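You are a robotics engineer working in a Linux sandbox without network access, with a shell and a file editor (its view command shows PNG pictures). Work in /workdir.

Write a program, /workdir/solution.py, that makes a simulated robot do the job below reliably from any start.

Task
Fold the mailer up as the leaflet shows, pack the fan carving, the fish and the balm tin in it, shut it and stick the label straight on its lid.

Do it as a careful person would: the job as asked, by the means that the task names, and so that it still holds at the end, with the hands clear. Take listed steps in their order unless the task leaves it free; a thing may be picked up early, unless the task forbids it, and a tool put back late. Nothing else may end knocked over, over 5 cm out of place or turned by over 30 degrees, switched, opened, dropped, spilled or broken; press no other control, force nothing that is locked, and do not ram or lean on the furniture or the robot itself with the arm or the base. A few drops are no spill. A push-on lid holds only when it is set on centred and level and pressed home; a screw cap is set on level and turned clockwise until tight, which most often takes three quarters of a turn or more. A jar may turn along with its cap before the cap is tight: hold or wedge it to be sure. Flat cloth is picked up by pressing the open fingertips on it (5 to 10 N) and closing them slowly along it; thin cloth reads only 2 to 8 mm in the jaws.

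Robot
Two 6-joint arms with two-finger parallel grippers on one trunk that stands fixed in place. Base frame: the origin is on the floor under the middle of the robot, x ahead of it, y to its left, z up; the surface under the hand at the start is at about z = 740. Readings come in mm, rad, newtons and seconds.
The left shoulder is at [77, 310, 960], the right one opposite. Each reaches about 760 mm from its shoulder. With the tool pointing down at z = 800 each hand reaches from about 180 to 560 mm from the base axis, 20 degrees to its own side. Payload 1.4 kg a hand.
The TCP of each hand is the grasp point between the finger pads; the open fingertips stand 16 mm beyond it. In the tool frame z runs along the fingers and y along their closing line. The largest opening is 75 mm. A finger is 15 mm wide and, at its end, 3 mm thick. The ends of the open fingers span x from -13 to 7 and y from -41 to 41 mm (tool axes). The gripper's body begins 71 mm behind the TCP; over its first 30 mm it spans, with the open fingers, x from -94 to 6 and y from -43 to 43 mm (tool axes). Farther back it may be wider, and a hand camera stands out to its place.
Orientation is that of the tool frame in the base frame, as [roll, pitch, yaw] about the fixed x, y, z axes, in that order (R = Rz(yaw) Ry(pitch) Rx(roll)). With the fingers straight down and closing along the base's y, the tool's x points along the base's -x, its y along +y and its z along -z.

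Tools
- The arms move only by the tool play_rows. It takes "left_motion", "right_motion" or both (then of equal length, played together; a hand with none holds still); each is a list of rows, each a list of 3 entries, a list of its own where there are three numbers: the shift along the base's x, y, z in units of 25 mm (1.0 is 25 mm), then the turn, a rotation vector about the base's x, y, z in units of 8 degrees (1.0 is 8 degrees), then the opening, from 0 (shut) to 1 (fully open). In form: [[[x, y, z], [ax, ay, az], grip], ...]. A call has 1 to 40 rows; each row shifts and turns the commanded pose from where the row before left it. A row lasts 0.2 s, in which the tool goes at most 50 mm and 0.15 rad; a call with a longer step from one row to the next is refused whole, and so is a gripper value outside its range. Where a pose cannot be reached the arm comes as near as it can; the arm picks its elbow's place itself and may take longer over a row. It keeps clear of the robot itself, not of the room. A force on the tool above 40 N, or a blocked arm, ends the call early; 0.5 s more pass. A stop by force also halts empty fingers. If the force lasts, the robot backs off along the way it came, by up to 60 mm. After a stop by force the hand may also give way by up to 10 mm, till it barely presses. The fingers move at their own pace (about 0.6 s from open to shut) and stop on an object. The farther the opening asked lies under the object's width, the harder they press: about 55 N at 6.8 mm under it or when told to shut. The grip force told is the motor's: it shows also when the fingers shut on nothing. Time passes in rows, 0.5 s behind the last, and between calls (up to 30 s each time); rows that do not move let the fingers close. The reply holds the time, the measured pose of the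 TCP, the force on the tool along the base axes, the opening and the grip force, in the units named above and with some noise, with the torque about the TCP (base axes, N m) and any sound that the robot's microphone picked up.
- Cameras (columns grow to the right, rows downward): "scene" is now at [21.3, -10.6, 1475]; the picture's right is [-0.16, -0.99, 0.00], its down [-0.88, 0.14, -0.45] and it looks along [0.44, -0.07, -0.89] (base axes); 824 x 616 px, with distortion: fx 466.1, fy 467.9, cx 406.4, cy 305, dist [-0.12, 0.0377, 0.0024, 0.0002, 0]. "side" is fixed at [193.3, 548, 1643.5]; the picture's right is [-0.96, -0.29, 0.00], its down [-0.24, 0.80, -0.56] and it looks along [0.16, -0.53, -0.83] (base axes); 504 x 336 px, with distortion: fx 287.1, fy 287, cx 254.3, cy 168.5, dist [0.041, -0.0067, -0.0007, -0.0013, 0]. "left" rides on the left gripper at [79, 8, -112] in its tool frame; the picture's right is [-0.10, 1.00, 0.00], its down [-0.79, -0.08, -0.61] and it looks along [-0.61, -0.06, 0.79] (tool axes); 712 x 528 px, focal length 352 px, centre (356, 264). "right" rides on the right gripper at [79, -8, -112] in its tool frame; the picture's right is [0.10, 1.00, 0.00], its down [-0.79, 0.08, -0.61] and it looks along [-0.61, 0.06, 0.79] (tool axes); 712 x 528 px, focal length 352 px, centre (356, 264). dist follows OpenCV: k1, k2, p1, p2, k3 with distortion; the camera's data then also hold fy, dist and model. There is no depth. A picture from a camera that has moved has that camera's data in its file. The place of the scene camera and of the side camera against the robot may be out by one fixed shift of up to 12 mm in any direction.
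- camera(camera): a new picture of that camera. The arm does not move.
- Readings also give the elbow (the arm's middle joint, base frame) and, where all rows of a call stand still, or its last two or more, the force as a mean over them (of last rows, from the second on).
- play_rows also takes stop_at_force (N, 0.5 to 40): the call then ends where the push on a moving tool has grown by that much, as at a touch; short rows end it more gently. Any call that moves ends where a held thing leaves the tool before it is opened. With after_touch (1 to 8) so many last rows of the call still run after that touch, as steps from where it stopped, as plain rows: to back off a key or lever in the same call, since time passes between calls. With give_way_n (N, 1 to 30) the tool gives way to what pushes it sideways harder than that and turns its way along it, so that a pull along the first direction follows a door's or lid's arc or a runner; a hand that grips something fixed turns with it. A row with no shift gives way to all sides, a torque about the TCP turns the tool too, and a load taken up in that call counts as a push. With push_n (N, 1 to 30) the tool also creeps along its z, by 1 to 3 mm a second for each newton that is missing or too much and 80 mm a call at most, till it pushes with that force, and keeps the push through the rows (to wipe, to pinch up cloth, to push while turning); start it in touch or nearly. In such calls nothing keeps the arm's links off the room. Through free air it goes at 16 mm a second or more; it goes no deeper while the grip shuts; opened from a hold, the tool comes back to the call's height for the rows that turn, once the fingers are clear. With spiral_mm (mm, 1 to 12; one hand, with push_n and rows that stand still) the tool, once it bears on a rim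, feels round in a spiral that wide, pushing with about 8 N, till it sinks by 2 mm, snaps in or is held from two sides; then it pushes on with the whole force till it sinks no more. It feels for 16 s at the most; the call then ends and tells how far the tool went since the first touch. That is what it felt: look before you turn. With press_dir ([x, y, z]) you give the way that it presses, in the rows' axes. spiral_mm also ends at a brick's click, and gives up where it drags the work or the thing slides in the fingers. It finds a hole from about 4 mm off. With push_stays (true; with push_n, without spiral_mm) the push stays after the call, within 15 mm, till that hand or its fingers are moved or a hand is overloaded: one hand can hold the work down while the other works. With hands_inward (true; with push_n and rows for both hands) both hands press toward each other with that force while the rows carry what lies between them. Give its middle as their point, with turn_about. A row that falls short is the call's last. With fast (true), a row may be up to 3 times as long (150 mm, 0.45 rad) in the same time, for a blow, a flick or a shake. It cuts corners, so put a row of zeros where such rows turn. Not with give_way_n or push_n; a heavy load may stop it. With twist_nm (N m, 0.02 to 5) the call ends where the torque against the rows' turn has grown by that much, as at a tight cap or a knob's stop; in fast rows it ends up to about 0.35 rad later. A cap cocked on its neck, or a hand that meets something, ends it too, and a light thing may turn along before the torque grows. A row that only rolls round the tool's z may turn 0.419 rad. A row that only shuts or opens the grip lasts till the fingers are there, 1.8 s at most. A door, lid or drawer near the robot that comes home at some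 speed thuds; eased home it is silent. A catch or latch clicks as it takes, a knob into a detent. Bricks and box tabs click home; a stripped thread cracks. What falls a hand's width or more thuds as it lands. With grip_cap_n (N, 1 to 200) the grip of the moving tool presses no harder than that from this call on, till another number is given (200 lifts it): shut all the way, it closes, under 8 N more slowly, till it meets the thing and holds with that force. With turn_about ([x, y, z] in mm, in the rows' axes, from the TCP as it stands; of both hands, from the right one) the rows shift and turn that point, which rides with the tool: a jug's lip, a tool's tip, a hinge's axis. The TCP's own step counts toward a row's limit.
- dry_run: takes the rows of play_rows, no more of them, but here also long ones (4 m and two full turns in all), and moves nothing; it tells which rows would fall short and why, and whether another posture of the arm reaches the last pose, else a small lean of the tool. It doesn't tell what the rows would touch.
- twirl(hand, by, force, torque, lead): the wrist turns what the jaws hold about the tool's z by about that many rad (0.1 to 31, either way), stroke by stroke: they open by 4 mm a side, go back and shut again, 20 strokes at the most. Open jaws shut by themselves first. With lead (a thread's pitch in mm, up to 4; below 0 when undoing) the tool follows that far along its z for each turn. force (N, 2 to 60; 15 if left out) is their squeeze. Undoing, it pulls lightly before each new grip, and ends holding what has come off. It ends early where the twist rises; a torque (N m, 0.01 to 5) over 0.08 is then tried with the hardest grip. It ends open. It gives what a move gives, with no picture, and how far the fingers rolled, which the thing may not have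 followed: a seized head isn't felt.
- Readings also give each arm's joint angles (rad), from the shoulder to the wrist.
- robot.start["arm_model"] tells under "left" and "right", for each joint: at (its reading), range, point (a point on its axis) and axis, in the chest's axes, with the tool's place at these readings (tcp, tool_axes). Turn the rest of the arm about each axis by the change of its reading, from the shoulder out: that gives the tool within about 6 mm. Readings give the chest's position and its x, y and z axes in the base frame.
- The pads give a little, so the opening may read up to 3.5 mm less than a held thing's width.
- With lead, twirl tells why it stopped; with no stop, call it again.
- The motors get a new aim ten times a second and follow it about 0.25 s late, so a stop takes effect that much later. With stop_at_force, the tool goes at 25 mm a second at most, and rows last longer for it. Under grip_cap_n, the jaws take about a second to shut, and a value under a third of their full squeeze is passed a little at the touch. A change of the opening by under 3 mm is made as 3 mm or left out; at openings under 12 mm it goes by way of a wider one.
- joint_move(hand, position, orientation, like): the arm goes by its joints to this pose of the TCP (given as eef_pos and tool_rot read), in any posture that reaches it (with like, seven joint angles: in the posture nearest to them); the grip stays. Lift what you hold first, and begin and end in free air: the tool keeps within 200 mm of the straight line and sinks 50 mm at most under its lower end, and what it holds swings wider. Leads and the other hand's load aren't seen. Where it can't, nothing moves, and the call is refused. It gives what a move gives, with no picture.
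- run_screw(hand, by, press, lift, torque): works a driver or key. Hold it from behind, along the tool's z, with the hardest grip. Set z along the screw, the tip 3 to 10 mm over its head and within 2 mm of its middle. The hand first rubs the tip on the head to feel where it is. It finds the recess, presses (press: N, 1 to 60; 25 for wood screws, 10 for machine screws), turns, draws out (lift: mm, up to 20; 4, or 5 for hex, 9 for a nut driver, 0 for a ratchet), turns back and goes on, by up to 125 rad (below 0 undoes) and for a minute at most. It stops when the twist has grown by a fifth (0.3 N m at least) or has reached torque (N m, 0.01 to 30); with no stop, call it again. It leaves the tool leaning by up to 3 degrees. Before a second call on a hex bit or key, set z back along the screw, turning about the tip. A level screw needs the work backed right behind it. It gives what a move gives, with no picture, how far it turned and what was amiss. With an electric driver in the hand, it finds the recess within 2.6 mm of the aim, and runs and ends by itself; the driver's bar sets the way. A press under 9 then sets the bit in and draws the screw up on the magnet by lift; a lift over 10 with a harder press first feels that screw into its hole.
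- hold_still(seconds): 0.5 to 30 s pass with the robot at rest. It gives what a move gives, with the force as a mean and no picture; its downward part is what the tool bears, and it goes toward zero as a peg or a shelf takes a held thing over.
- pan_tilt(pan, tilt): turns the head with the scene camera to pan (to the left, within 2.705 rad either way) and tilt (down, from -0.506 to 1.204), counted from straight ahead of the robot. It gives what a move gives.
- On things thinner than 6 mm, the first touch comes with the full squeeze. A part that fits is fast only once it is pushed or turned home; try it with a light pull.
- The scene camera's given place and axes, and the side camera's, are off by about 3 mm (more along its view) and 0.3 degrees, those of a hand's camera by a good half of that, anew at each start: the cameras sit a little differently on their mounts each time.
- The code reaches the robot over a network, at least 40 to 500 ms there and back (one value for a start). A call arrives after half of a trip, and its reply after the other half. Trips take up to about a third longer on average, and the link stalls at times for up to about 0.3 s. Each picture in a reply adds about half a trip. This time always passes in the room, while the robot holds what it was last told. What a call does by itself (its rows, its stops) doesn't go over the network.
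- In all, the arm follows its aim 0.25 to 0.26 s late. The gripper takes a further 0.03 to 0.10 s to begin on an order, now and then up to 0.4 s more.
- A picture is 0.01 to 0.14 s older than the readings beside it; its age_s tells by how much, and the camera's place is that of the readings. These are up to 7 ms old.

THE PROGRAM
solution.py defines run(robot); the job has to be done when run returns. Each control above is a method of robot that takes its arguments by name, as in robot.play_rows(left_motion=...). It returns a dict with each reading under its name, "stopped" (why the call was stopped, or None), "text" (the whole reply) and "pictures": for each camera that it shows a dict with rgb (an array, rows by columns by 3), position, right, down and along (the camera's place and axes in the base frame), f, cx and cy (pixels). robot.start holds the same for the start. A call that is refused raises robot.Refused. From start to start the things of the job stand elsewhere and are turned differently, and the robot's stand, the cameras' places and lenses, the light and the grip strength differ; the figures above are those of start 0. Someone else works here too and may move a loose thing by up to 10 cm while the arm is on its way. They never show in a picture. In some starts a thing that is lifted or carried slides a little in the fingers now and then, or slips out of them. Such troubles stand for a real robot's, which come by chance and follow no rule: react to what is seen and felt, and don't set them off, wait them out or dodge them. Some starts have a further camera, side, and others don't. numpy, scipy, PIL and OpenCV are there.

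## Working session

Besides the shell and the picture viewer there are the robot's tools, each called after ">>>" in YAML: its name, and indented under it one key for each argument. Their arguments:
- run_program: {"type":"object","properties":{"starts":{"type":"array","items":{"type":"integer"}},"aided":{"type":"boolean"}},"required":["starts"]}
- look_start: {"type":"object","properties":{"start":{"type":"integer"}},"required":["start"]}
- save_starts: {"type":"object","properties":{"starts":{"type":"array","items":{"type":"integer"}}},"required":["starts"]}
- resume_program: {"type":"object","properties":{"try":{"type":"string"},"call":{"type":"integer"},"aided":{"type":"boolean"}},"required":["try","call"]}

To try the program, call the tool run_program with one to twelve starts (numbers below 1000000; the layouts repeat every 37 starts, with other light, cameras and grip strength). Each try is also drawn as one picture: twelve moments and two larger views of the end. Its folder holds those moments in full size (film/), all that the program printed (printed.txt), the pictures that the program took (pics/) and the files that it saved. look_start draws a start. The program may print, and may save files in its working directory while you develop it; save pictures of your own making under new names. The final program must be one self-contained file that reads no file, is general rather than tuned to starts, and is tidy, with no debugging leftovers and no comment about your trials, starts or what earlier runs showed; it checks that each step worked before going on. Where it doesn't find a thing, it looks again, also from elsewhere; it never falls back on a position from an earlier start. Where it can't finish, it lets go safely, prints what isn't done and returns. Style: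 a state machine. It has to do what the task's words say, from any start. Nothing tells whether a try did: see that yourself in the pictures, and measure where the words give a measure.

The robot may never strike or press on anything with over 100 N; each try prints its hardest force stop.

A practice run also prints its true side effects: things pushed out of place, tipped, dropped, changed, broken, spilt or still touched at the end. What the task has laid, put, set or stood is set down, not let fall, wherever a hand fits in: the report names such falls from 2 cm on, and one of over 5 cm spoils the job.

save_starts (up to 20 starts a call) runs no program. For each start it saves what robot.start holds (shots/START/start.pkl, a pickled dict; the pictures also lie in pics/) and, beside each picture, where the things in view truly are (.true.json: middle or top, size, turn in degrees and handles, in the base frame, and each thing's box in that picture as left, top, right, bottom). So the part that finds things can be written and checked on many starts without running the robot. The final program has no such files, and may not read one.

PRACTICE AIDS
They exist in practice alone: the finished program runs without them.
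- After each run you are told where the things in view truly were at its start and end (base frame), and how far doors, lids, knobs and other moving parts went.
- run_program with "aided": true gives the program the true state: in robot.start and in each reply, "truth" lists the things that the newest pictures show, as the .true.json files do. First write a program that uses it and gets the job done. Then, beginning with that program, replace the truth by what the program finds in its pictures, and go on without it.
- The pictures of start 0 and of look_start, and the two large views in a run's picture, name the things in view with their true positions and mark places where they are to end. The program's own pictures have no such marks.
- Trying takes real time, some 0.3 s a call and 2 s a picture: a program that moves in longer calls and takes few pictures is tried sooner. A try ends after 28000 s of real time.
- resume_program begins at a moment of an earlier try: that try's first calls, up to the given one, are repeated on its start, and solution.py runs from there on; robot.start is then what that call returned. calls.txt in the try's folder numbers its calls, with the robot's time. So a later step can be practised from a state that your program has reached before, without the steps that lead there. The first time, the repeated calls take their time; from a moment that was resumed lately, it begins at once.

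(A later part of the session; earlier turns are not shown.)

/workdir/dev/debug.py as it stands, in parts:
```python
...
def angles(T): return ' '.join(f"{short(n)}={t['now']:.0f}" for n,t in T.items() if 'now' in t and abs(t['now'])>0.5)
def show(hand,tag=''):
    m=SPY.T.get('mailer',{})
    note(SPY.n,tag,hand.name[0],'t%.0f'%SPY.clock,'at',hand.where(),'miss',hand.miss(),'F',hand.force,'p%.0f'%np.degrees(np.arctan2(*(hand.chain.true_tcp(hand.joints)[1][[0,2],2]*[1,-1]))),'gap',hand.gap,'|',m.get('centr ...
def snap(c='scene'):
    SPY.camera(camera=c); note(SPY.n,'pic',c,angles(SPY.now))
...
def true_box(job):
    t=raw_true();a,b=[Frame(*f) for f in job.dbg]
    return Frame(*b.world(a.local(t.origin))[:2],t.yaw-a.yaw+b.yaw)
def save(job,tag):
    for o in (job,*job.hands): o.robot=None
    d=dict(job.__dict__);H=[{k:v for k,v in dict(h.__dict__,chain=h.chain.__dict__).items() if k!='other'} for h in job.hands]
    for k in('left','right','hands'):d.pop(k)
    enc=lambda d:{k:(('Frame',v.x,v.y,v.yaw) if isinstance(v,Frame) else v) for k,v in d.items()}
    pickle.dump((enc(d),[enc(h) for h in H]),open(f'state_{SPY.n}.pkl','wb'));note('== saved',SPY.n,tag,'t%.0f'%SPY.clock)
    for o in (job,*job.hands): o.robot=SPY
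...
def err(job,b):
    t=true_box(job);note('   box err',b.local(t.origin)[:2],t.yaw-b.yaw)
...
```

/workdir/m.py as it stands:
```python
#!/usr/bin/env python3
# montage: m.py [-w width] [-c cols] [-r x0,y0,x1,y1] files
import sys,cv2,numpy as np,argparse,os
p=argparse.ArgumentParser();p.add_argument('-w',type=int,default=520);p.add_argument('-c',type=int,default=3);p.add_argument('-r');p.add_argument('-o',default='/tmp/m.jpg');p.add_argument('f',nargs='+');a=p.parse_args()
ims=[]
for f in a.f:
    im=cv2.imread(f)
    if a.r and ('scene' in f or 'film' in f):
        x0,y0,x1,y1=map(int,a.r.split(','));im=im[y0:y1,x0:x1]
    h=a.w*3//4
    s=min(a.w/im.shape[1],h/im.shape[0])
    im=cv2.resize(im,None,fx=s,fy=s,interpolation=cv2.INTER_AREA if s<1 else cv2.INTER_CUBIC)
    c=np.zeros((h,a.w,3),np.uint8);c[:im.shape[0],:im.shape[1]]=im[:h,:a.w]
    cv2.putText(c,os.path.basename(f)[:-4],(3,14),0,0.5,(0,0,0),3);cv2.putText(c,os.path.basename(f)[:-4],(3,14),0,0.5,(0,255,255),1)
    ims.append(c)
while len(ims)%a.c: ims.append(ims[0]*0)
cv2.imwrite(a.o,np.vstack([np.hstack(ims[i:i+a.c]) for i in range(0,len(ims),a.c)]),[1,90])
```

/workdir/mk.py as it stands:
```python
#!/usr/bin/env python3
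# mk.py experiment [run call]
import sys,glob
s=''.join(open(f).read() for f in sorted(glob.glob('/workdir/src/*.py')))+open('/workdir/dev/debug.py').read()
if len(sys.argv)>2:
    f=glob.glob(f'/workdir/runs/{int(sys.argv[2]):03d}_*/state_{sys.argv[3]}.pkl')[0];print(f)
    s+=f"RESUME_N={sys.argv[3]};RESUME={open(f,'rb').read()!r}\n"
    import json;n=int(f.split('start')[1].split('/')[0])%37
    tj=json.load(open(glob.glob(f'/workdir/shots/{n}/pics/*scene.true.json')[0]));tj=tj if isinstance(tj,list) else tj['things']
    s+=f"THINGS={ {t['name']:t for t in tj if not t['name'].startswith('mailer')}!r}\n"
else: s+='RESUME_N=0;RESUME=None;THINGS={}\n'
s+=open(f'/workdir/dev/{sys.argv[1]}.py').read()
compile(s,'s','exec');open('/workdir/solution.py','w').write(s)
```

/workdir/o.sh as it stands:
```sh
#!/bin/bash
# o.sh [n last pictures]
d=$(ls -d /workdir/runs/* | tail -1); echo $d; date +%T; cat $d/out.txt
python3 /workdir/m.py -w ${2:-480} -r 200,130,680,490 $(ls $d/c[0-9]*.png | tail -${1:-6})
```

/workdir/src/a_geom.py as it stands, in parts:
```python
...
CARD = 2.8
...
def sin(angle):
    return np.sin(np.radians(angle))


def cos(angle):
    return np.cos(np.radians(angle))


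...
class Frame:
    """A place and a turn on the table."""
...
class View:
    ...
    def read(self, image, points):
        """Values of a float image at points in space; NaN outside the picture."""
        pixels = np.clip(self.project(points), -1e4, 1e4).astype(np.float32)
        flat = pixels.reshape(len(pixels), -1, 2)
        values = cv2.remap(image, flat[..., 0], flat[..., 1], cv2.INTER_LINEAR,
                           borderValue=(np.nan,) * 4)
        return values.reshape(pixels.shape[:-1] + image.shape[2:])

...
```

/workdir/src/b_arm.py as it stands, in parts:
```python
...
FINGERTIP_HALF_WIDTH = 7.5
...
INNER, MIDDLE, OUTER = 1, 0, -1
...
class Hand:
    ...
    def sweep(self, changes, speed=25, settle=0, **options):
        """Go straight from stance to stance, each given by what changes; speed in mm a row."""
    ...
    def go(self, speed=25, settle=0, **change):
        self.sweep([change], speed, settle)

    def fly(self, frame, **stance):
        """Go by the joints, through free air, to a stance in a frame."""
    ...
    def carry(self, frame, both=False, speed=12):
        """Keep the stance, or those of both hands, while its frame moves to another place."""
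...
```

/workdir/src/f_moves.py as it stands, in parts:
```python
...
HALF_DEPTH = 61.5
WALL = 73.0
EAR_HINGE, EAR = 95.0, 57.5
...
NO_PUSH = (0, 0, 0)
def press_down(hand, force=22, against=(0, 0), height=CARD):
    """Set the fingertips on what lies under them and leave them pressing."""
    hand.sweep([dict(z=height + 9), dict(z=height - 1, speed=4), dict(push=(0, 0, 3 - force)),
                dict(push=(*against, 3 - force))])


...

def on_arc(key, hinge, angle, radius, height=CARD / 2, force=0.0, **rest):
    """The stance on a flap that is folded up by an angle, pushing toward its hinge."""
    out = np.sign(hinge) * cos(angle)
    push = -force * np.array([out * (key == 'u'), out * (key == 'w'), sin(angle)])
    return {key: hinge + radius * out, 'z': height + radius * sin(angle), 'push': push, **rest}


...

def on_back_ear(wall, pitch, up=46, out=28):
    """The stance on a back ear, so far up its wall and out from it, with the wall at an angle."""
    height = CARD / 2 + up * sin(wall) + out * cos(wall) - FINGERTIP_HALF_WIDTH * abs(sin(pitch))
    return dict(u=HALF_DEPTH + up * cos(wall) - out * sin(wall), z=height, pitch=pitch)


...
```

>>> resume_program:
  try: "028_start28"
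  call: 190
  aided: true

```text
start 28: the program ran to its end; ended at 271 s after 84 calls; force stops 0; side effects: parcel is still touched; picture: runs/032_start28/film.png
truly, at the start (base frame, mm): mailer middle [341.0, -122.0, 741.0], turned -86.0 degrees; fan carving middle [563.0, 209.0, 757.0], turned -92.0 degrees; mailer inside top [345.0, -122.0, 743.0], turned -86.0 degrees; fish middle [483.0, 213.0, 757.0], turned -92.0 degrees; balm tin middle [403.0, 215.0, 757.0], turned -92.0 degrees; label middle [462.0, -435.0, 815.0], turned -90.0 degrees; mailer front wall middle [243.0, -130.0, 741.0], turned to 0.0 degrees (shut 90.0, open 0.0); mailer back wall middle [439.0, -115.0, 741.0], turned to -0.0 degrees (shut 90.0, open 0.0); mailer right outer wall middle [351.0, -257.0, 741.0], turned to 0.0 degrees (shut 90.0, open 0.0); mailer left outer wall middle [331.0, 12.0, 741.0], turned to 0.0 degrees (shut 90.0, open 0.0); yellow duster middle [308.0, 366.0, 758.0], its own corners [[218.0, 404.0, 741.0], [199.0, 359.0, 741.0], [398.0, 365.0, 741.0], [348.0, 435.0, 743.0]], 31% lying open; mailer right front ear middle [253.0, -252.0, 741.0], turned to -0.0 degrees (shut 90.0, open 0.0); mailer left front ear middle [235.0, -7.0, 741.0], turned to -0.0 degrees (shut 90.0, open 0.0); mailer right back ear middle [446.0, -238.0, 741.0], turned to 0.0 degrees (shut 90.0, open 0.0); mailer left back ear middle [428.0, 7.0, 741.0], turned to 0.0 degrees (shut 90.0, open 0.0); mailer right wall top middle [354.0, -297.0, 741.0], turned to 0.0 degrees (shut 90.0, open 0.0)
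truly, at the end (base frame, mm): mailer middle [368.0, -118.0, 741.0], turned -84.0 degrees; fan carving middle [563.0, 209.0, 757.0], turned -92.0 degrees; mailer inside top [372.0, -118.0, 743.0], turned -84.0 degrees; fish middle [483.0, 213.0, 757.0], turned -92.0 degrees; balm tin middle [403.0, 215.0, 757.0], turned -92.0 degrees; label middle [462.0, -435.0, 815.0], turned -90.0 degrees; mailer back wall middle [459.0, -108.0, 763.0], turned to 36.3 degrees (shut 90.0, open 0.0); mailer front wall middle [271.0, -129.0, 742.0], turned to 0.1 degrees (shut 90.0, open 0.0); mailer right front ear middle [285.0, -251.0, 742.0], turned to 0.1 degrees (shut 90.0, open 0.0); mailer left back ear middle [431.0, -13.0, 784.0], turned to 82.9 degrees (shut 90.0, open 0.0); mailer left outer wall middle [354.0, 16.0, 742.0], turned to 0.3 degrees (shut 90.0, open 0.0); mailer right back ear middle [452.0, -207.0, 785.0], turned to 85.2 degrees (shut 90.0, open 0.0); mailer right outer wall middle [383.0, -252.0, 742.0], turned to 0.1 degrees (shut 90.0, open 0.0); mailer left wall top middle [350.0, 56.0, 742.0], turned to 6.0 degrees (shut 90.0, open 0.0); mailer lid middle [536.0, -100.0, 820.0], turned to -0.2 degrees (shut 90.0, open 0.0); mailer left front ear middle [259.0, -7.0, 742.0], turned to 1.1 degrees (shut 90.0, open 0.0)
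truly, parts that move: mailer front wall turns from 90 (shut) to 0 (open) degrees: 0 at the start, 0 to 6.7 on the way, 0.1 at the end; mailer back wall turns from 90 (shut) to 0 (open) degrees: -0 at the start, -0 to 37.8 on the way, 36.3 at the end; mailer right outer wall turns from 90 (shut) to 0 (open) degrees: 0 at the start, 0 to 0.2 on the way, 0.1 at the end; mailer left outer wall turns from 90 (shut) to 0 (open) degrees: 0 at the start, 0 to 0.3 on the way, 0.3 at the end; mailer right front ear turns from 90 (shut) to 0 (open) degrees: -0 at the start, -0 to 0.2 on the way, 0.1 at the end; mailer left front ear turns from 90 (shut) to 0 (open) degrees: -0 at the start, -0 to 1.2 on the way, 1.1 at the end; mailer right back ear turns from 90 (shut) to 0 (open) degrees: 0 at the start, 0 to 85.3 on the way, 85.2 at the end; mailer left back ear turns from 90 (shut) to 0 (open) degrees: 0 at the start, 0 to 83.2 on the way, 82.9 at the end
```

```bash
cd /workdir && ./o.sh 4
```

```text
/workdir/runs/032_start28
10:51:47
196 hold l t221 at [34.7 20.4  0.1] miss [-3.3  0.4 -1.7] F [-0.3  7.2 23. ] p2 gap 30.0 | [358.0, -112.0, 741.0] -89.0 0 B=38 Lbe=83 Rbe=85 F=1 Ri=35 Lt=6 Lfe=1
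202 == table r t230 at [-143.2   45.4    0.8] miss [-2.2  0.4  0.8] F [ 0.4 -6.4 23.7] p3 gap 69.9 | [358.0, -113.0, 741.0] -89.0 0 F=1 B=38 Lbe=83 Rbe=85 Lt=6 Rt=4
204 eased r t231 at [-142.9   45.1    1.3] miss [-1.9  0.1  0.6] F [ 0.7 -2.6  8.6] p3 gap 69.9 | [358.0, -113.0, 741.0] -89.0 0 F=1 B=38 Lbe=83 Rbe=85 Lt=6 Rt=4
206 pushed r t232 at [-136.5   46.3    1.4] miss [-2.   1.3  0.6] F [-9.  -3.5  8.5] p3 gap 70.7 | [358.0, -113.0, 741.0] -89.0 0 B=38 Lbe=83 Rbe=85 Lt=6 Rt=4
207 pic right B=38 Lbe=83 Rbe=85 Lt=6 Rt=4
209 a0 r t233 at [-133.    46.5    1.7] miss [1.5 1.5 0.9] F [-8.1 -1.5  5.3] p3 gap 70.7 | [358.0, -113.0, 741.0] -89.0 0 B=38 Lbe=83 Rbe=85 Lt=6 Rt=4
211 a2 r t234 at [-130.4   47.7    4.6] miss [ 4.1  2.7 -0.2] F [-3.4 -1.2 -4.2] p4 gap 70.7 | [360.0, -114.0, 741.0] -88.0 0 F=2 B=36 Lbe=83 Rbe=85 Lt=6 Rt=4
213 a5 r t235 at [-129.4   48.7    8. ] miss [ 4.8  3.7 -0.6] F [-5.8 -0.8 -3.9] p4 gap 70.7 | [361.0, -114.0, 741.0] -88.0 0 F=4 B=36 Lbe=83 Rbe=85 Lt=6 Rt=4
215 a15 r t236 at [-98.   43.6  24.4] miss [34.  -1.4  3.3] F [-0.2  0.2 -1.9] p11 gap 69.9 | [362.0, -114.0, 741.0] -87.0 0 B=36 Lbe=83 Rbe=85 Lt=6 Rt=4
221 == table r t241 at [-143.4   43.8    1.1] miss [-2.4 -1.2  1.1] F [-1.7 -7.8 21.2] p4 gap 69.9 | [362.0, -115.0, 741.0] -87.0 0 B=36 Lbe=83 Rbe=85 Lt=6 Lfe=1
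223 eased r t242 at [-142.6   43.6    2. ] miss [-1.6 -1.4  1. ] F [ 0.3 -1.6 -2.1] p3 gap 69.9 | [362.0, -115.0, 741.0] -87.0 0 B=36 Lbe=83 Rbe=85 Lt=6 Lfe=1
225 pushed r t243 at [-132.    44.7    2. ] miss [ 2.5 -0.3  1. ] F [-10.8  -1.    1.8] p4 gap 70.7 | [363.0, -115.0, 741.0] -87.0 0 B=36 Lbe=83 Rbe=85 Lt=6 Rt=4
226 pic right B=36 Lbe=83 Rbe=85 Lt=6 Rt=4
228 a0 r t244 at [-131.8   44.8    2.1] miss [ 2.7 -0.2  1. ] F [-12.7  -0.8   1.8] p4 gap 70.7 | [363.0, -115.0, 741.0] -87.0 0 B=36 Lbe=83 Rbe=85 Lt=6 Rt=4
230 a2 r t245 at [-130.4   46.1    5.1] miss [ 4.1  1.1 -0.1] F [-5.8  0.5 -5.3] p5 gap 70.7 | [364.0, -116.0, 741.0] -86.0 0 F=2 B=36 Lbe=83 Rbe=85 Lt=6 Rt=4
232 a5 r t246 at [-128.9   47.8    8.5] miss [ 5.3  2.8 -0.4] F [-7.1 -1.8 -5.8] p5 gap 70.7 | [365.0, -116.0, 742.0] -86.0 0 F=5 B=36 Lbe=83 Rbe=85 Lt=6 Rt=4
234 a15 r t247 at [-98.6  44.6  24.9] miss [33.4 -0.4  3.4] F [-0.2  0.9 -2.5] p11 gap 69.9 | [366.0, -117.0, 741.0] -85.0 0 B=36 Lbe=83 Rbe=85 Lt=6 Rt=4
240 == table r t252 at [-142.6   55.6    0.7] miss [-1.6  0.6  0.7] F [ 0.6 -1.2 17. ] p4 gap 69.9 | [366.0, -117.0, 741.0] -85.0 0 B=36 Lbe=83 Rbe=85 Lt=6 Rt=4
242 eased r t253 at [-141.1   55.4    1.5] miss [-0.1  0.4  0.9] F [-0.4 -0.8  0.4] p4 gap 69.9 | [366.0, -117.0, 741.0] -85.0 0 B=36 Lbe=83 Rbe=85 Lt=6 Rt=4
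244 pushed r t255 at [-131.9   56.     2.6] miss [2.6 1.  2. ] F [-11.3  -2.4   1.5] p5 gap 70.7 | [366.0, -117.0, 741.0] -85.0 0 B=36 Lbe=83 Rbe=85 Lt=6 Rt=4
245 pic right B=36 Lbe=83 Rbe=85 Lt=6 Rt=4
247 a0 r t256 at [-131.5   56.5    2.6] miss [3.  1.5 1.9] F [-9.9 -3.3  1.7] p5 gap 70.7 | [367.0, -117.0, 741.0] -85.0 0 B=36 Lbe=83 Rbe=85 Lt=6 Rt=4
249 a2 r t257 at [-130.    56.9    6.6] miss [4.5 1.9 1.9] F [-6.4 -2.2 -4.8] p5 gap 70.7 | [367.0, -118.0, 741.0] -84.0 0 B=36 F=3 Lbe=83 Rbe=85 Lt=6 Rt=4
251 a5 r t258 at [-105.5   51.1   13.8] miss [28.8 -3.9  5.3] F [ 1.2  1.6 -2.4] p10 gap 69.9 | [368.0, -118.0, 741.0] -84.0 0 B=36 F=1 Lbe=83 Rbe=85 Rt=4 Lt=6
253 a15 r t259 at [-92.5  49.5  26.9] miss [39.5 -5.5  5.8] F [ 0.5 -0.1 -3.1] p12 gap 69.9 | [368.0, -118.0, 741.0] -84.0 0 B=36 F=1 Lbe=83 Rbe=85 Rt=4 Lt=6
259 == table r t263 at [-142.5   53.6    0.7] miss [-1.5 -1.4  0.7] F [ 1.2 -0.7 13.6] p3 gap 69.9 | [368.0, -118.0, 741.0] -84.0 0 F=1 B=36 Lbe=83 Rbe=85 Lt=6 Rt=4
261 eased r t264 at [-141.2   52.8    2.1] miss [-0.2 -2.2  1.3] F [ 2.1 -0.2 -2.5] p4 gap 69.9 | [368.0, -118.0, 741.0] -84.0 0 F=1 B=36 Lbe=83 Rbe=85 Lt=6 Rt=4
263 pushed r t266 at [-134.1   53.3    2.4] miss [ 0.4 -1.7  1.7] F [-8.1 -0.2  0.7] p4 gap 70.7 | [368.0, -118.0, 741.0] -84.0 0 F=1 B=36 Lbe=83 Rbe=85 Lt=6 Rt=4
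264 pic right F=1 B=36 Lbe=83 Rbe=85 Lt=6 Rt=4
266 a0 r t267 at [-133.9   53.5    2.4] miss [ 0.6 -1.5  1.7] F [-8.3 -0.7  1.4] p4 gap 70.7 | [368.0, -118.0, 741.0] -84.0 0 F=1 B=36 Lbe=83 Rbe=85 Lt=6 Rt=4
268 a2 r t268 at [-133.2   53.4    6.6] miss [ 1.3 -1.6  1.9] F [-5.4  0.9 -4.5] p4 gap 70.7 | [368.0, -118.0, 741.0] -84.0 0 F=4 B=36 Lbe=83 Rbe=85 Lt=6 Rt=4
270 a5 r t269 at [-133.    53.5   10.2] miss [ 1.3 -1.5  1.6] F [-4.6 -1.4 -5.4] p4 gap 70.7 | [368.0, -118.0, 741.0] -84.0 0 F=7 B=36 Lbe=83 Rbe=85 Lt=6 Rt=4
272 a15 r t270 at [-108.7   49.9   24.5] miss [23.3 -5.1  3.4] F [-1.1  0.6 -3.4] p8 gap 69.9 | [368.0, -118.0, 741.0] -84.0 0 B=36 Lbe=83 Rbe=85 Lt=6 Rt=4
```

View /tmp/m.jpg

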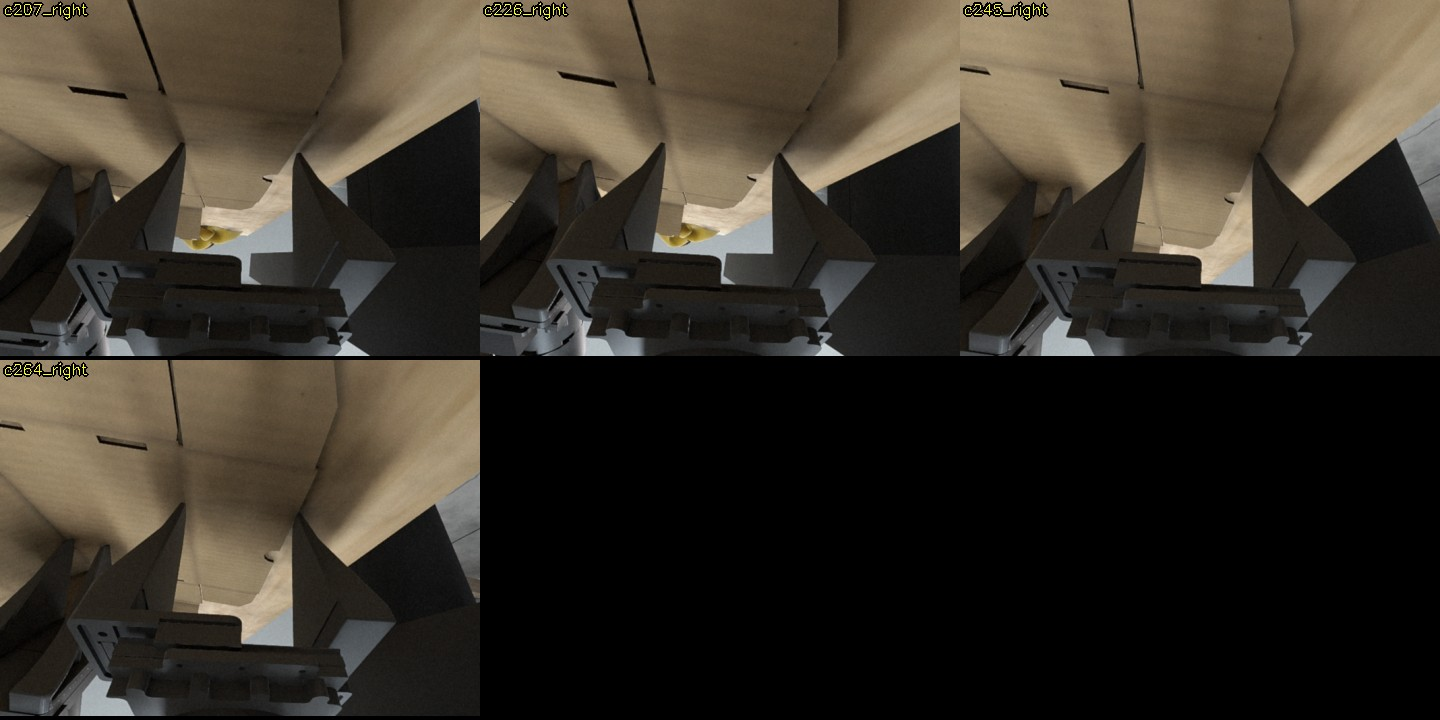

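```bash
cd /workdir && python3 - <<'E'
s=open('src/f_moves.py').read()
a=s.index('def on_back_ear')
s=s[:a]+'''def on_back_ear(wall, pitch, up=46, out=28, floor=0):
    """The stance on a back ear, so far up its wall and out from it; wall and floor slope by these angles."""
    height = 2 * HALF_DEPTH * sin(floor) + up * sin(wall) + out * cos(wall)
    return dict(u=HALF_DEPTH * (2 * cos(floor) - 1) + up * cos(wall) - out * sin(wall),
                z=height + CARD / 2 - FINGERTIP_HALF_WIDTH * abs(sin(pitch)), pitch=pitch)


def grip_back_ear(hand, box, wall, pitch):
    hand.fly(box, w=EAR_HINGE + 3, gap=40, **on_back_ear(wall, pitch, up=60, out=90))
    hand.sweep([dict(speed=16, **on_back_ear(wall, pitch)), dict(w=EAR_HINGE)])
    hand.go(gap=0)
    show(hand, 'ear gripped')


def turn_back_wall(hand, start, end):
    """Take the back wall, by its gripped ear, from one pair of wall and floor slopes to another."""
    lean = hand.stance['pitch'] - start[0]
    hand.sweep([on_back_ear(wall, wall + lean, floor=floor) for wall, floor in np.linspace(start, end, 12)], settle=1)
    show(hand, 'wall turned')


def leave_back_ear(hand, wall):
    hand.go(gap=35, push=NO_PUSH)
    hand.go(**on_back_ear(wall, max(wall - 40, 0), up=70, out=75))


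def crease_front_wall(hand, box):
    hand.fly(box, u=-140, w=60, z=70, heading=90, roll=-4, pitch=33, gap=70, finger=INNER)
    hand.sweep([dict(z=6, speed=12), dict(u=-128, z=6), dict(u=-118, z=12), dict(u=-104, z=24, roll=-12, gap=50, w=70),
                dict(u=-83, z=38, gap=30), dict(u=-61, z=50, gap=20, roll=-15, pitch=38)], speed=8)
    show(hand, 'front90')
    hand.sweep([on_arc('u', -HALF_DEPTH, a, 54) for a in (115, 140, 154, 166)], speed=10)
    show(hand, 'front165')
    hand.sweep([on_arc('u', -HALF_DEPTH, a, 58) for a in (130, 100, 75)] + [dict(z=100, roll=0)], speed=16)


def crease_front_ear(hand, box):
    """Swing a front ear round like a door, so far that it springs back to square."""
    hand.fly(box, u=-100, w=133, z=110, pitch=8)
    hand.sweep([dict(z=45), dict(u=-60, w=135), dict(u=-35, w=122, z=38), dict(u=-20, w=98, z=32)], speed=12)
    show(hand, 'door90')
    hand.sweep([dict(u=-20, w=75, z=24, pitch=4), dict(u=-32, w=58, z=14, pitch=-3), dict(u=-50, w=53, z=14)], speed=10)
    show(hand, 'door160')
    hand.sweep([dict(u=-32, w=58, z=20), dict(u=-20, w=80, z=40), dict(z=100, w=100)], speed=16)
'''
open('src/f_moves.py','w').write(s)
E
cat > dev/x6.py <<'E'
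def experiment(job):
    L,R=job.hands;b=true_box(job)
    L.go(w=200,z=130)
    grip_back_ear(R,b,0,0)
    turn_back_wall(R,(0,0),(25,2))
    g=Frame(335,b.y+8,0);R.carry(g);show(R,'moved');err(job,g)
    turn_back_wall(R,(25,2),(45,1))
    err(job,g)
    grip_back_ear(L,g,43,2);leave_back_ear(R,45);R.go(w=170,u=0,z=150,pitch=10)
    g=Frame(368,b.y+15,0);L.carry(g);show(L,'moved');err(job,g)
    turn_back_wall(L,(43,1),(96,2));turn_back_wall(L,(96,2),(46,1));err(job,g)
    R.fly(g,u=-98,w=45,z=60,heading=90,pitch=33,gap=30);press_down(R,12);show(R,'hold')
    turn_back_wall(L,(46,1),(88,52));show(R);snap();turn_back_wall(L,(88,52),(60,20))
    R.sweep([dict(push=NO_PUSH),dict(z=70)])
    turn_back_wall(L,(60,20),(45,0))
    leave_back_ear(L,45);err(job,g);show(L,'free')
    save(job,'moved');b=true_box(job)
    L.fly(b,u=30,w=20,z=110,heading=88,pitch=38,gap=30);L.go(u=38,z=30);press_down(L,16,(-3,0));show(L,'hold')
    crease_front_wall(R,true_box(job));show(R,'front done');show(L);snap();err(job,b)
    save(job,'front')
    L.sweep([dict(push=NO_PUSH),dict(z=15),dict(w=45,u=10,pitch=28)]);press_down(L,14);show(L,'hold')
    crease_front_ear(R,true_box(job));show(R,'ear done');snap();err(job,b)
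    L.sweep([dict(push=NO_PUSH),dict(z=110),dict(w=120)])
    R.fly(b,u=10,w=40,z=110,heading=88,pitch=20,gap=30);press_down(R,14);show(R,'hold')
    crease_front_ear(L,true_box(job));show(L,'ear done');snap();err(job,b)
    R.sweep([dict(push=NO_PUSH),dict(z=110),dict(w=120)])
    save(job,'ear')
E
./mk.py x6 24 144
```

```text
/workdir/runs/024_start28/state_144.pkl
```

>>> resume_program:
  try: "024_start28"
  call: 144
  aided: true

```text
start 28: the program ran to its end; ended at 286 s after 89 calls; force stops 0; side effects: parcel is still touched; picture: runs/033_start28/film.png
truly, at the start (base frame, mm): mailer middle [341.0, -122.0, 741.0], turned -86.0 degrees; fan carving middle [563.0, 209.0, 757.0], turned -92.0 degrees; mailer inside top [345.0, -122.0, 743.0], turned -86.0 degrees; fish middle [483.0, 213.0, 757.0], turned -92.0 degrees; balm tin middle [403.0, 215.0, 757.0], turned -92.0 degrees; label middle [462.0, -435.0, 815.0], turned -90.0 degrees; mailer front wall middle [243.0, -130.0, 741.0], turned to 0.0 degrees (shut 90.0, open 0.0); mailer back wall middle [439.0, -115.0, 741.0], turned to -0.0 degrees (shut 90.0, open 0.0); mailer right outer wall middle [351.0, -257.0, 741.0], turned to 0.0 degrees (shut 90.0, open 0.0); mailer left outer wall middle [331.0, 12.0, 741.0], turned to 0.0 degrees (shut 90.0, open 0.0); yellow duster middle [308.0, 366.0, 758.0], its own corners [[218.0, 404.0, 741.0], [199.0, 359.0, 741.0], [398.0, 365.0, 741.0], [348.0, 435.0, 743.0]], 31% lying open; mailer right front ear middle [253.0, -252.0, 741.0], turned to -0.0 degrees (shut 90.0, open 0.0); mailer left front ear middle [235.0, -7.0, 741.0], turned to -0.0 degrees (shut 90.0, open 0.0); mailer right back ear middle [446.0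, -238.0, 741.0], turned to 0.0 degrees (shut 90.0, open 0.0); mailer left back ear middle [428.0, 7.0, 741.0], turned to 0.0 degrees (shut 90.0, open 0.0); mailer right wall top middle [354.0, -297.0, 741.0], turned to 0.0 degrees (shut 90.0, open 0.0)
truly, at the end (base frame, mm): mailer middle [366.0, -121.0, 741.0], turned -79.0 degrees; fan carving middle [563.0, 209.0, 757.0], turned -92.0 degrees; mailer inside top [370.0, -120.0, 743.0], turned -79.0 degrees; fish middle [483.0, 213.0, 757.0], turned -92.0 degrees; balm tin middle [403.0, 215.0, 757.0], turned -92.0 degrees; label middle [462.0, -435.0, 815.0], turned -90.0 degrees; mailer left outer wall middle [340.0, 12.0, 742.0], turned to 0.0 degrees (shut 90.0, open 0.0); mailer left front ear middle [256.0, -17.0, 765.0], turned to 0.5 degrees (shut 90.0, open 0.0); mailer front wall middle [279.0, -138.0, 765.0], turned to 41.1 degrees (shut 90.0, open 0.0); mailer left wall top middle [333.0, 51.0, 742.0], turned to 6.1 degrees (shut 90.0, open 0.0); mailer left back ear middle [421.0, -10.0, 784.0], turned to 82.7 degrees (shut 90.0, open 0.0); mailer right outer wall middle [392.0, -253.0, 742.0], turned to 0.0 degrees (shut 90.0, open 0.0); mailer back wall middle [456.0, -103.0, 762.0], turned to 33.8 degrees (shut 90.0, open 0.0); mailer right back ear middle [458.0, -202.0, 784.0], turned to 85.0 degrees (shut 90.0, open 0.0); mailer left inner wall middle [326.0, 82.0, 764.0], turned to 31.0 degrees (shut 90.0, open 0.0); mailer right front ear middle [302.0, -258.0, 764.0], turned to -1.4 degrees (shut 90.0, open 0.0)
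truly, parts that move: mailer front wall turns from 90 (shut) to 0 (open) degrees: 0 at the start, 0 to 90.7 on the way, 41.1 at the end; mailer back wall turns from 90 (shut) to 0 (open) degrees: -0 at the start, -0 to 92.2 on the way, 33.8 at the end; mailer right outer wall turns from 90 (shut) to 0 (open) degrees: 0 at the start, 0 to 2.4 on the way, 0 at the end; mailer left outer wall turns from 90 (shut) to 0 (open) degrees: 0 at the start, 0 to 0.7 on the way, 0 at the end; mailer right front ear turns from 90 (shut) to 0 (open) degrees: -0 at the start, -1.5 to 0.9 on the way, -1.4 at the end; mailer left front ear turns from 90 (shut) to 0 (open) degrees: -0 at the start, -0 to 0.6 on the way, 0.5 at the end; mailer right back ear turns from 90 (shut) to 0 (open) degrees: 0 at the start, 0 to 90.6 on the way, 85 at the end; mailer left back ear turns from 90 (shut) to 0 (open) degrees: 0 at the start, 0 to 90.5 on the way, 82.7 at the end
```

```bash
cd /workdir && ./o.sh 6
```

```text
/workdir/runs/033_start28
10:58:22
152 ear gripped r t185 at [107.5  95.4  29.8] miss [-0.   0.4  0.4] F [-4.8 -1.7  1.6] p-0 gap 2.2 | [306.0, -123.0, 742.0] -93.0 0 Rbe=91 Rt=4 Li=32 Lbe=83 Ri=35 Lt=6
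154 wall turned r t189 at [89.1 94.3 46.8] miss [-2.2 -0.7 -0.6] F [ 3.7 -0.6  0.6] p24 gap 2.2 | [302.0, -122.0, 743.0] -93.0 1 Rbe=90 B=23 Rt=4 Lbe=83 Ri=35 Li=32
156 moved r t190 at [85.8 94.8 46.2] miss [-5.5 -0.2 -1.1] F [-2.9 -1.4  2.6] p24 gap 2.2 | [319.0, -116.0, 743.0] -90.0 1 Rbe=90 B=22 Rt=4 Lbe=83 Li=32 Ri=35
   box err [-7.   1.3] 0.1
158 wall turned r t193 at [71.1 94.7 50.5] miss [-3.1 -0.3 -0. ] F [-1.   0.3  6.5] p44 gap 2.2 | [320.0, -115.0, 741.0] -90.0 0 Rbe=91 B=44 Rt=4 Lbe=83 Ri=35 Li=32
   box err [-6.   1.6] -0.0
164 ear gripped l t198 at [75.3 95.5 53.8] miss [-0.8  0.5  0.8] F [ 8.3 -5.7  3.8] p2 gap 1.9 | [320.0, -116.0, 742.0] -90.0 0 Rbe=91 Lbe=90 B=44 Rt=4 Lt=6
  NEAR 172 left card 9 step 2/3 finger left wing
172 moved l t204 at [69.  95.9 54.3] miss [-7.1  0.9  1.3] F [-8.6  6.5  1. ] p1 gap 1.9 | [343.0, -111.0, 742.0] -89.0 1 Lbe=89 B=42 Lt=6 Li=32 Ri=35 Rt=4 Rbe=85
   box err [-15.8  -1.2] 0.5
174 wall turned l t208 at [31.5 93.2 46.6] miss [ 2.8 -1.8  4.3] F [-0.8 -0.4  9. ] p56 gap 2.2 | [356.0, -113.0, 743.0] -89.0 1 Lbe=88 Lo=1 Lt=6 B=92 Li=32 Lfe=1 Ri=35
  NEAR 176 left card 8 step 8/13 body lid
176 wall turned l t211 at [75.9 93.6 55.5] miss [ 2.6 -1.4  0.1] F [-8.6  6.7  0.3] p5 gap 1.9 | [352.0, -113.0, 743.0] -89.0 1 Lbe=88 B=42 Lt=6 Li=32 Ri=35 Rt=4 Ro=1
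   box err [-6.3 -3.5] 1.2
180 hold r t218 at [-99.6  43.9   3.4] miss [-1.6 -1.1  1.6] F [-0.8 -3.1 17.9] p-0 gap 30.0 | [352.0, -113.0, 743.0] -89.0 1 Lbe=89 F=1 Rfe=1 B=41 Ro=1 Lt=6 Li=32
182 wall turned l t221 at [ -7.6  94.1 140.2] miss [ 4.6 -0.9  0.4] F [ 5.5 -6.1 -0.8] p48 gap 1.9 | [331.0, -111.0, 786.0] -88.0 46 Lbe=88 F=46 Rfe=1 B=38 Ro=2 Lt=6 Li=32
182  r t221 at [-100.3   43.     3.5] miss [-2.3 -2.   1.7] F [-2.3 -3.5 17.4] p-0 gap 30.0 | [331.0, -111.0, 786.0] -88.0 46 Lbe=88 F=46 Rfe=1 B=38 Ro=2 Lt=6 Li=32
183 pic scene Lbe=88 F=46 Rfe=1 B=38 Ro=2 Lt=6 Li=32
185 wall turned l t224 at [53.2 96.2 94. ] miss [ 0.4  1.2 -0.9] F [-5.   5.5 -1.6] p19 gap 2.2 | [347.0, -111.0, 761.0] -88.0 19 Lbe=89 F=19 Rfe=1 B=37 Ro=2 Lt=6 Li=32
189 wall turned l t230 at [75.1 94.5 53.7] miss [ 0.9 -0.5  0.4] F [-1.8  1.7  0.5] p4 gap 1.9 | [349.0, -112.0, 742.0] -89.0 0 Lbe=89 F=18 B=42 Rfe=1 Lt=6 Li=32
   box err [-11.3  -1.2] 0.0
193 free l t232 at [ 57.8  96.2 101.5] miss [-0.2  1.2 -1.8] F [ 8.7 -6.3  1.8] p5 gap 35.1 | [347.0, -111.0, 742.0] -90.0 0 Lbe=83 F=18 Rfe=1 B=38 Lt=6 Li=32
== saved 193 moved t232
199 hold l t240 at [35.3 20.7  0.8] miss [-2.7  0.7 -1. ] F [-2.3  6.5 20.9] p0 gap 30.0 | [347.0, -111.0, 741.0] -90.0 0 B=38 Lbe=83 F=18 Rfe=1 Rbe=85 Lt=6 Lfe=1
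203 front90 r t247 at [-80.1  68.3  46.2] miss [-19.1  -1.7  -3.8] F [-6.8  0.6  2.8] p10 gap 20.4 | [355.0, -116.0, 741.0] -87.0 0 Rfe=1 B=36 F=64 Lbe=83 Lo=1 Rbe=85 Lfe=1 Lt=6
205 front165 r t250 at [-50.5  61.2  12. ] miss [-41.4  -8.8  -2.5] F [-10.3  -3.3  10.6] p5 gap 19.6 | [355.0, -116.0, 741.0] -87.0 0 Rfe=1 F=91 B=36 Lbe=83 Lo=1 Lfe=1 Rbe=85 Lt=6
  NEAR 207 right card 10 step 0/10 finger front
207 front done r t252 at [-70.8  69.2 100.8] miss [ 5.7 -0.8  0.8] F [-3.2  2.   0.1] p1 gap 18.9 | [367.0, -122.0, 741.0] -79.0 0 B=34 Lbe=83 F=52 Rfe=1 Rbe=85 Lt=6 Lfe=1 L=-1
207  l t252 at [45.4 14.6  1.5] miss [ 7.4 -5.4 -0.3] F [ 2.   1.9 11.5] p3 gap 30.0 | [367.0, -122.0, 741.0] -79.0 0 B=34 Lbe=83 F=52 Rfe=1 Rbe=85 Lt=6 Lfe=1 L=-1
208 pic scene B=34 Lbe=83 F=52 Rfe=1 Rbe=85 Lt=6 Lfe=1 L=-1
   box err [ 19.6 -10.7] 10.9
== saved 208 front t252
212 hold l t256 at [ 9.8 47.   1.6] miss [-0.2  2.  -0.2] F [-1.4  1.7 17.9] p1 gap 30.0 | [365.0, -121.0, 741.0] -79.0 0 Lbe=83 F=51 Lfe=1 Lt=6 B=34 Rfe=1 Li=31 Rbe=85
216 door90 r t263 at [-20.8  97.4  32.6] miss [-0.8 -0.6  0.6] F [-3.9 -1.7  0.9] p8 gap 0.0 | [366.0, -121.0, 741.0] -79.0 0 Rfe=-2 Lbe=83 Rbe=85 Lfe=1 Lt=6 B=34 F=41 Ri=34
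218 door160 r t266 at [-51.5  51.7  13.6] miss [-1.5 -1.3 -0.4] F [ 3.2  0.9 -1.9] p-3 gap 0.0 | [366.0, -121.0, 741.0] -79.0 0 F=41 Rfe=-1 Lbe=83 Lfe=1 Lt=6 B=34 Rbe=85 Li=31
220 ear done r t268 at [-19.3  98.6 100.2] miss [ 0.7 -1.4  0.2] F [ 0.6  0.2 -2.5] p-3 gap 0.0 | [366.0, -121.0, 741.0] -79.0 0 Lbe=83 Lfe=1 Lt=6 B=34 F=41 Rfe=-1 Rbe=85 Li=31
221 pic scene Lbe=83 Lfe=1 Lt=6 B=34 F=41 Rfe=-1 Rbe=85 Li=31
   box err [18.4 -9.7] 10.8
227 hold r t277 at [ 9.  39.   2.5] miss [-1.  -1.   0.7] F [-2.5 -0.8 17.7] p0 gap 30.0 | [366.0, -121.0, 741.0] -79.0 0 F=41 Lbe=83 B=34 Rbe=85 Rfe=-1 Li=31 Lt=6 Rt=4
231 door90 l t285 at [-20.8  98.5  32.4] miss [-0.8  0.5  0.4] F [-4.3  4.1  0.9] p8 gap 0.0 | [366.0, -121.0, 741.0] -79.0 0 F=41 Lt=6 Lbe=83 B=34 Rbe=85 Li=31 Rfe=-1
  NEAR 233 left hand 0 step 7/8 body finger
610, in crease_front_ear
    hand.sweep([dict(u=-20, w=75, z=24, pitch=4), dict(u=-32, w=58, z=14, pitch=-3), dict(u=-50, w=53, z=14)], speed=10)
    ~~~~~~~~~~^^^^^^^^^^^^^^^^^^^^^^^^^^^^^^^^^^^^^^^^^^^^^^^^^^^^^^^^^^^^^^^^^^^^^^^^^^^^^^^^^^^^^^^^^^^^^^^^^^^^^^^^^^
  File "solution.py", line 284, in sweep
    self.play(steps + steps[-1:] * settle, **options)
    ~~~~~~~~~^^^^^^^^^^^^^^^^^^^^^^^^^^^^^^^^^^^^^^^^
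  File "solution.py", line 786, in play
    _play(h,steps,other,**o)
    ~~~~~^^^^^^^^^^^^^^^^^^^
  File "solution.py", line 260, in play
    raise Failed('a move is out of reach: ' + trial)
<run_path>.Failed: a move is out of reach: left hand would fall short: row 3, 4, 5, 6, 7 (row 3: the arm would meet the other arm; short by 8.0 mm and 0.035 rad; no clear posture reaches the last pose from here; it does with the tool turned by [-0.262, -0.052, 0.017] rad about the base axes)

233 pic scene F=41 Lt=6 Lbe=83 B=34 Rbe=85 Li=31 Rfe=-1
```

View /tmp/m.jpg

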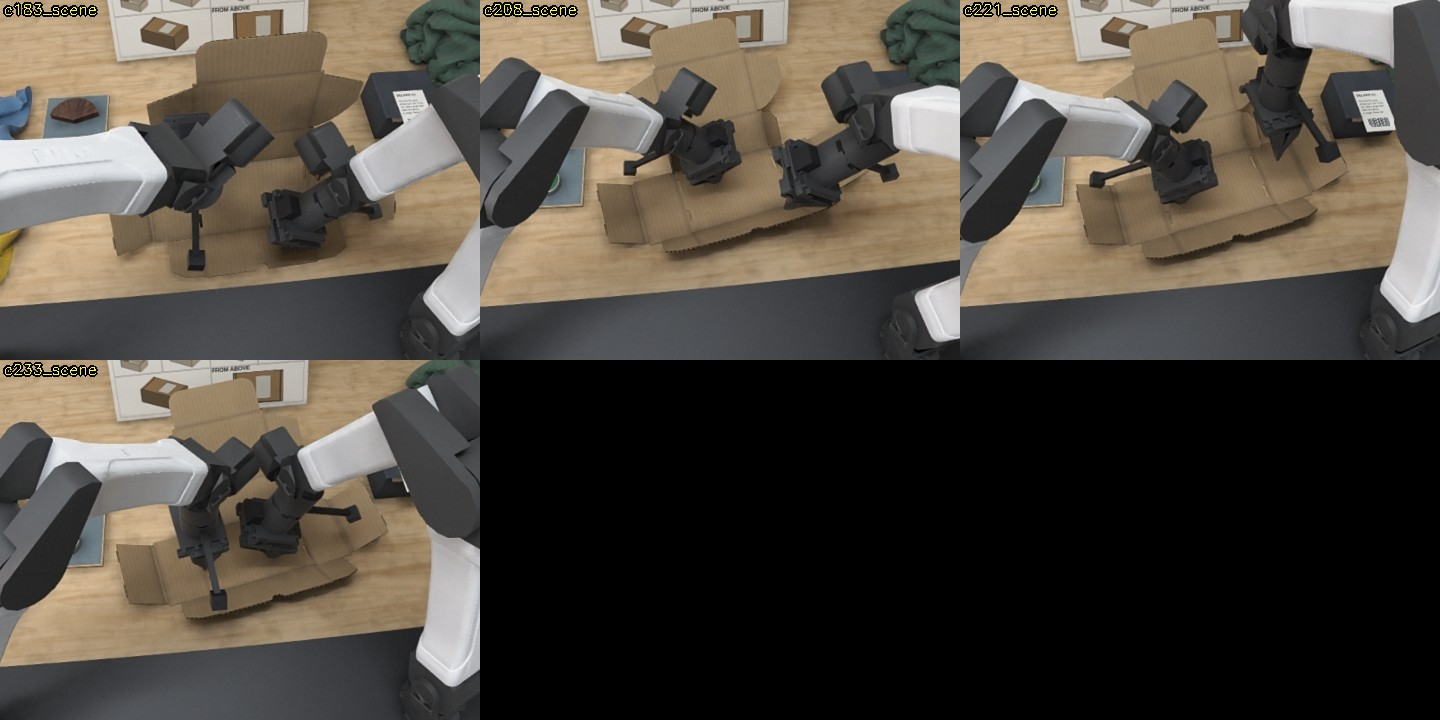

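```bash
cd /workdir && python3 - <<'E'
s=open('src/f_moves.py').read()
a=s.index('def crease_front_wall');b=s.index('def crease_front_ear')
s=s[:a]+'''def crease_front_wall(hand, box, rest):
    """Take the front wall's raised edge on a pad, and fold the wall over so far that it springs back upright."""
    depth = WALL * sin(rest) - 4

    def by_edge(angle, force, length=WALL):
        return on_arc('u', -HALF_DEPTH, angle, length, CARD / 2 - depth, force,
                      gap=np.interp(angle, (30, 80), (70, 26)), roll=np.interp(angle, (30, 80), (-4, -12)))

    hand.fly(box, u=-140, w=60, z=70, heading=90, roll=-4, pitch=35, gap=70, finger=INNER)
    hand.sweep([dict(z=6, speed=12), by_edge(rest, 4)] + [by_edge(a, 4 * cos(a)) for a in np.linspace(rest, 80, 8)], speed=8)
    show(hand, 'front80')
    hand.sweep([on_arc('u', -HALF_DEPTH, a, WALL - depth, lead=3) for a in (90, 105, 120, 135, 150, 160, 168)], speed=10)
    show(hand, 'front165')
    hand.sweep([on_arc('u', -HALF_DEPTH, a, WALL - depth + 3) for a in (140, 110, 75)] + [dict(z=100, roll=0)], speed=16)


'''+s[b:]
s=s.replace('''force=0.0, **rest):
    """The stance on a flap that is folded up by an angle, pushing toward its hinge."""
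    out = np.sign(hinge) * cos(angle)
    push = -force * np.array([out * (key == 'u'), out * (key == 'w'), sin(angle)])
    return {key: hinge + radius * out, 'z': height + radius * sin(angle), 'push': push, **rest}''','''force=0.0, lead=0.0, **rest):
    """The stance on a flap that is folded up by an angle, pushing toward its hinge and leading round it."""
    away, up = np.sign(hinge) * np.array([key == 'u', key == 'w', 0]), np.array([0, 0, 1])
    push = -(force * cos(angle) + lead * sin(angle)) * away + (lead * cos(angle) - force * sin(angle)) * up
    return {key: hinge + np.sign(hinge) * radius * cos(angle), 'z': height + radius * sin(angle), 'push': push, **rest}''')
open('src/f_moves.py','w').write(s)
E
cat > dev/x7.py <<'E'
def experiment(job):
    L,R=job.hands;b=true_box(job)
    L.fly(b,u=30,w=20,z=110,heading=88,pitch=38,gap=30);L.go(u=38,z=30);press_down(L,16,(-3,0));show(L,'hold')
    crease_front_wall(R,true_box(job),18);show(R,'front done');show(L);snap();err(job,b)
    save(job,'front')
    L.sweep([dict(push=NO_PUSH),dict(z=15),dict(w=45,u=10,pitch=28)]);press_down(L,14);show(L,'hold')
    crease_front_ear(R,true_box(job));show(R,'ear done');snap();err(job,b)
    L.sweep([dict(push=NO_PUSH),dict(z=110),dict(w=120)])
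    R.fly(b,u=20,w=45,z=110,heading=88,pitch=32,gap=30);press_down(R,14);show(R,'hold')
    crease_front_ear(L,true_box(job));show(L,'ear done');snap();err(job,b)
    R.sweep([dict(push=NO_PUSH),dict(z=110),dict(w=120)])
    save(job,'ear')
E
./mk.py x7 33 193
```

```text
/workdir/runs/033_start28/state_193.pkl
```

>>> resume_program:
  try: "033_start28"
  call: 193
  aided: true

```text
start 28: the program ran to its end; ended at 250 s after 13 calls; force stops 1, the hardest at 48 N; side effects: parcel is still touched; parcel front is still touched; picture: runs/034_start28/film.png
truly, at the start (base frame, mm): mailer middle [341.0, -122.0, 741.0], turned -86.0 degrees; fan carving middle [563.0, 209.0, 757.0], turned -92.0 degrees; mailer inside top [345.0, -122.0, 743.0], turned -86.0 degrees; fish middle [483.0, 213.0, 757.0], turned -92.0 degrees; balm tin middle [403.0, 215.0, 757.0], turned -92.0 degrees; label middle [462.0, -435.0, 815.0], turned -90.0 degrees; mailer front wall middle [243.0, -130.0, 741.0], turned to 0.0 degrees (shut 90.0, open 0.0); mailer back wall middle [439.0, -115.0, 741.0], turned to -0.0 degrees (shut 90.0, open 0.0); mailer right outer wall middle [351.0, -257.0, 741.0], turned to 0.0 degrees (shut 90.0, open 0.0); mailer left outer wall middle [331.0, 12.0, 741.0], turned to 0.0 degrees (shut 90.0, open 0.0); yellow duster middle [308.0, 366.0, 758.0], its own corners [[218.0, 404.0, 741.0], [199.0, 359.0, 741.0], [398.0, 365.0, 741.0], [348.0, 435.0, 743.0]], 31% lying open; mailer right front ear middle [253.0, -252.0, 741.0], turned to -0.0 degrees (shut 90.0, open 0.0); mailer left front ear middle [235.0, -7.0, 741.0], turned to -0.0 degrees (shut 90.0, open 0.0); mailer right back ear middle [446.0, -238.0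, 741.0], turned to 0.0 degrees (shut 90.0, open 0.0); mailer left back ear middle [428.0, 7.0, 741.0], turned to 0.0 degrees (shut 90.0, open 0.0); mailer right wall top middle [354.0, -297.0, 741.0], turned to 0.0 degrees (shut 90.0, open 0.0)
truly, at the end (base frame, mm): mailer middle [351.0, -113.0, 741.0], turned -88.0 degrees; fan carving middle [563.0, 209.0, 757.0], turned -92.0 degrees; mailer inside top [355.0, -113.0, 743.0], turned -88.0 degrees; fish middle [483.0, 213.0, 757.0], turned -92.0 degrees; balm tin middle [403.0, 215.0, 757.0], turned -92.0 degrees; label middle [462.0, -435.0, 815.0], turned -90.0 degrees; mailer front wall middle [315.0, -114.0, 767.0], turned to 135.4 degrees (shut 90.0, open 0.0); mailer back wall middle [442.0, -111.0, 763.0], turned to 36.6 degrees (shut 90.0, open 0.0); mailer right front ear middle [317.0, -237.0, 767.0], turned to -3.7 degrees (shut 90.0, open 0.0); mailer left back ear middle [422.0, -13.0, 785.0], turned to 83.0 degrees (shut 90.0, open 0.0); mailer right outer wall middle [355.0, -248.0, 742.0], turned to 0.1 degrees (shut 90.0, open 0.0); mailer right back ear middle [427.0, -208.0, 785.0], turned to 85.3 degrees (shut 90.0, open 0.0); mailer left outer wall middle [347.0, 22.0, 742.0], turned to 0.1 degrees (shut 90.0, open 0.0); mailer left front ear middle [310.0, 8.0, 767.0], turned to -3.7 degrees (shut 90.0, open 0.0); mailer right wall top middle [356.0, -288.0, 742.0], turned to 3.6 degrees (shut 90.0, open 0.0); mailer left wall top middle [346.0, 62.0, 742.0], turned to 6.0 degrees (shut 90.0, open 0.0)
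truly, parts that move: mailer front wall turns from 90 (shut) to 0 (open) degrees: 0 at the start, 0 to 137.8 on the way, 135.4 at the end; mailer back wall turns from 90 (shut) to 0 (open) degrees: -0 at the start, -0 to 92.2 on the way, 36.6 at the end; mailer right outer wall turns from 90 (shut) to 0 (open) degrees: 0 at the start, 0 to 2.4 on the way, 0.1 at the end; mailer left outer wall turns from 90 (shut) to 0 (open) degrees: 0 at the start, 0 to 0.6 on the way, 0.1 at the end; mailer right front ear turns from 90 (shut) to 0 (open) degrees: -0 at the start, -10.2 to 0.9 on the way, -3.7 at the end; mailer left front ear turns from 90 (shut) to 0 (open) degrees: -0 at the start, -10.2 to 0.6 on the way, -3.7 at the end; mailer right back ear turns from 90 (shut) to 0 (open) degrees: 0 at the start, 0 to 90.6 on the way, 85.3 at the end; mailer left back ear turns from 90 (shut) to 0 (open) degrees: 0 at the start, 0 to 90.5 on the way, 83 at the end
```

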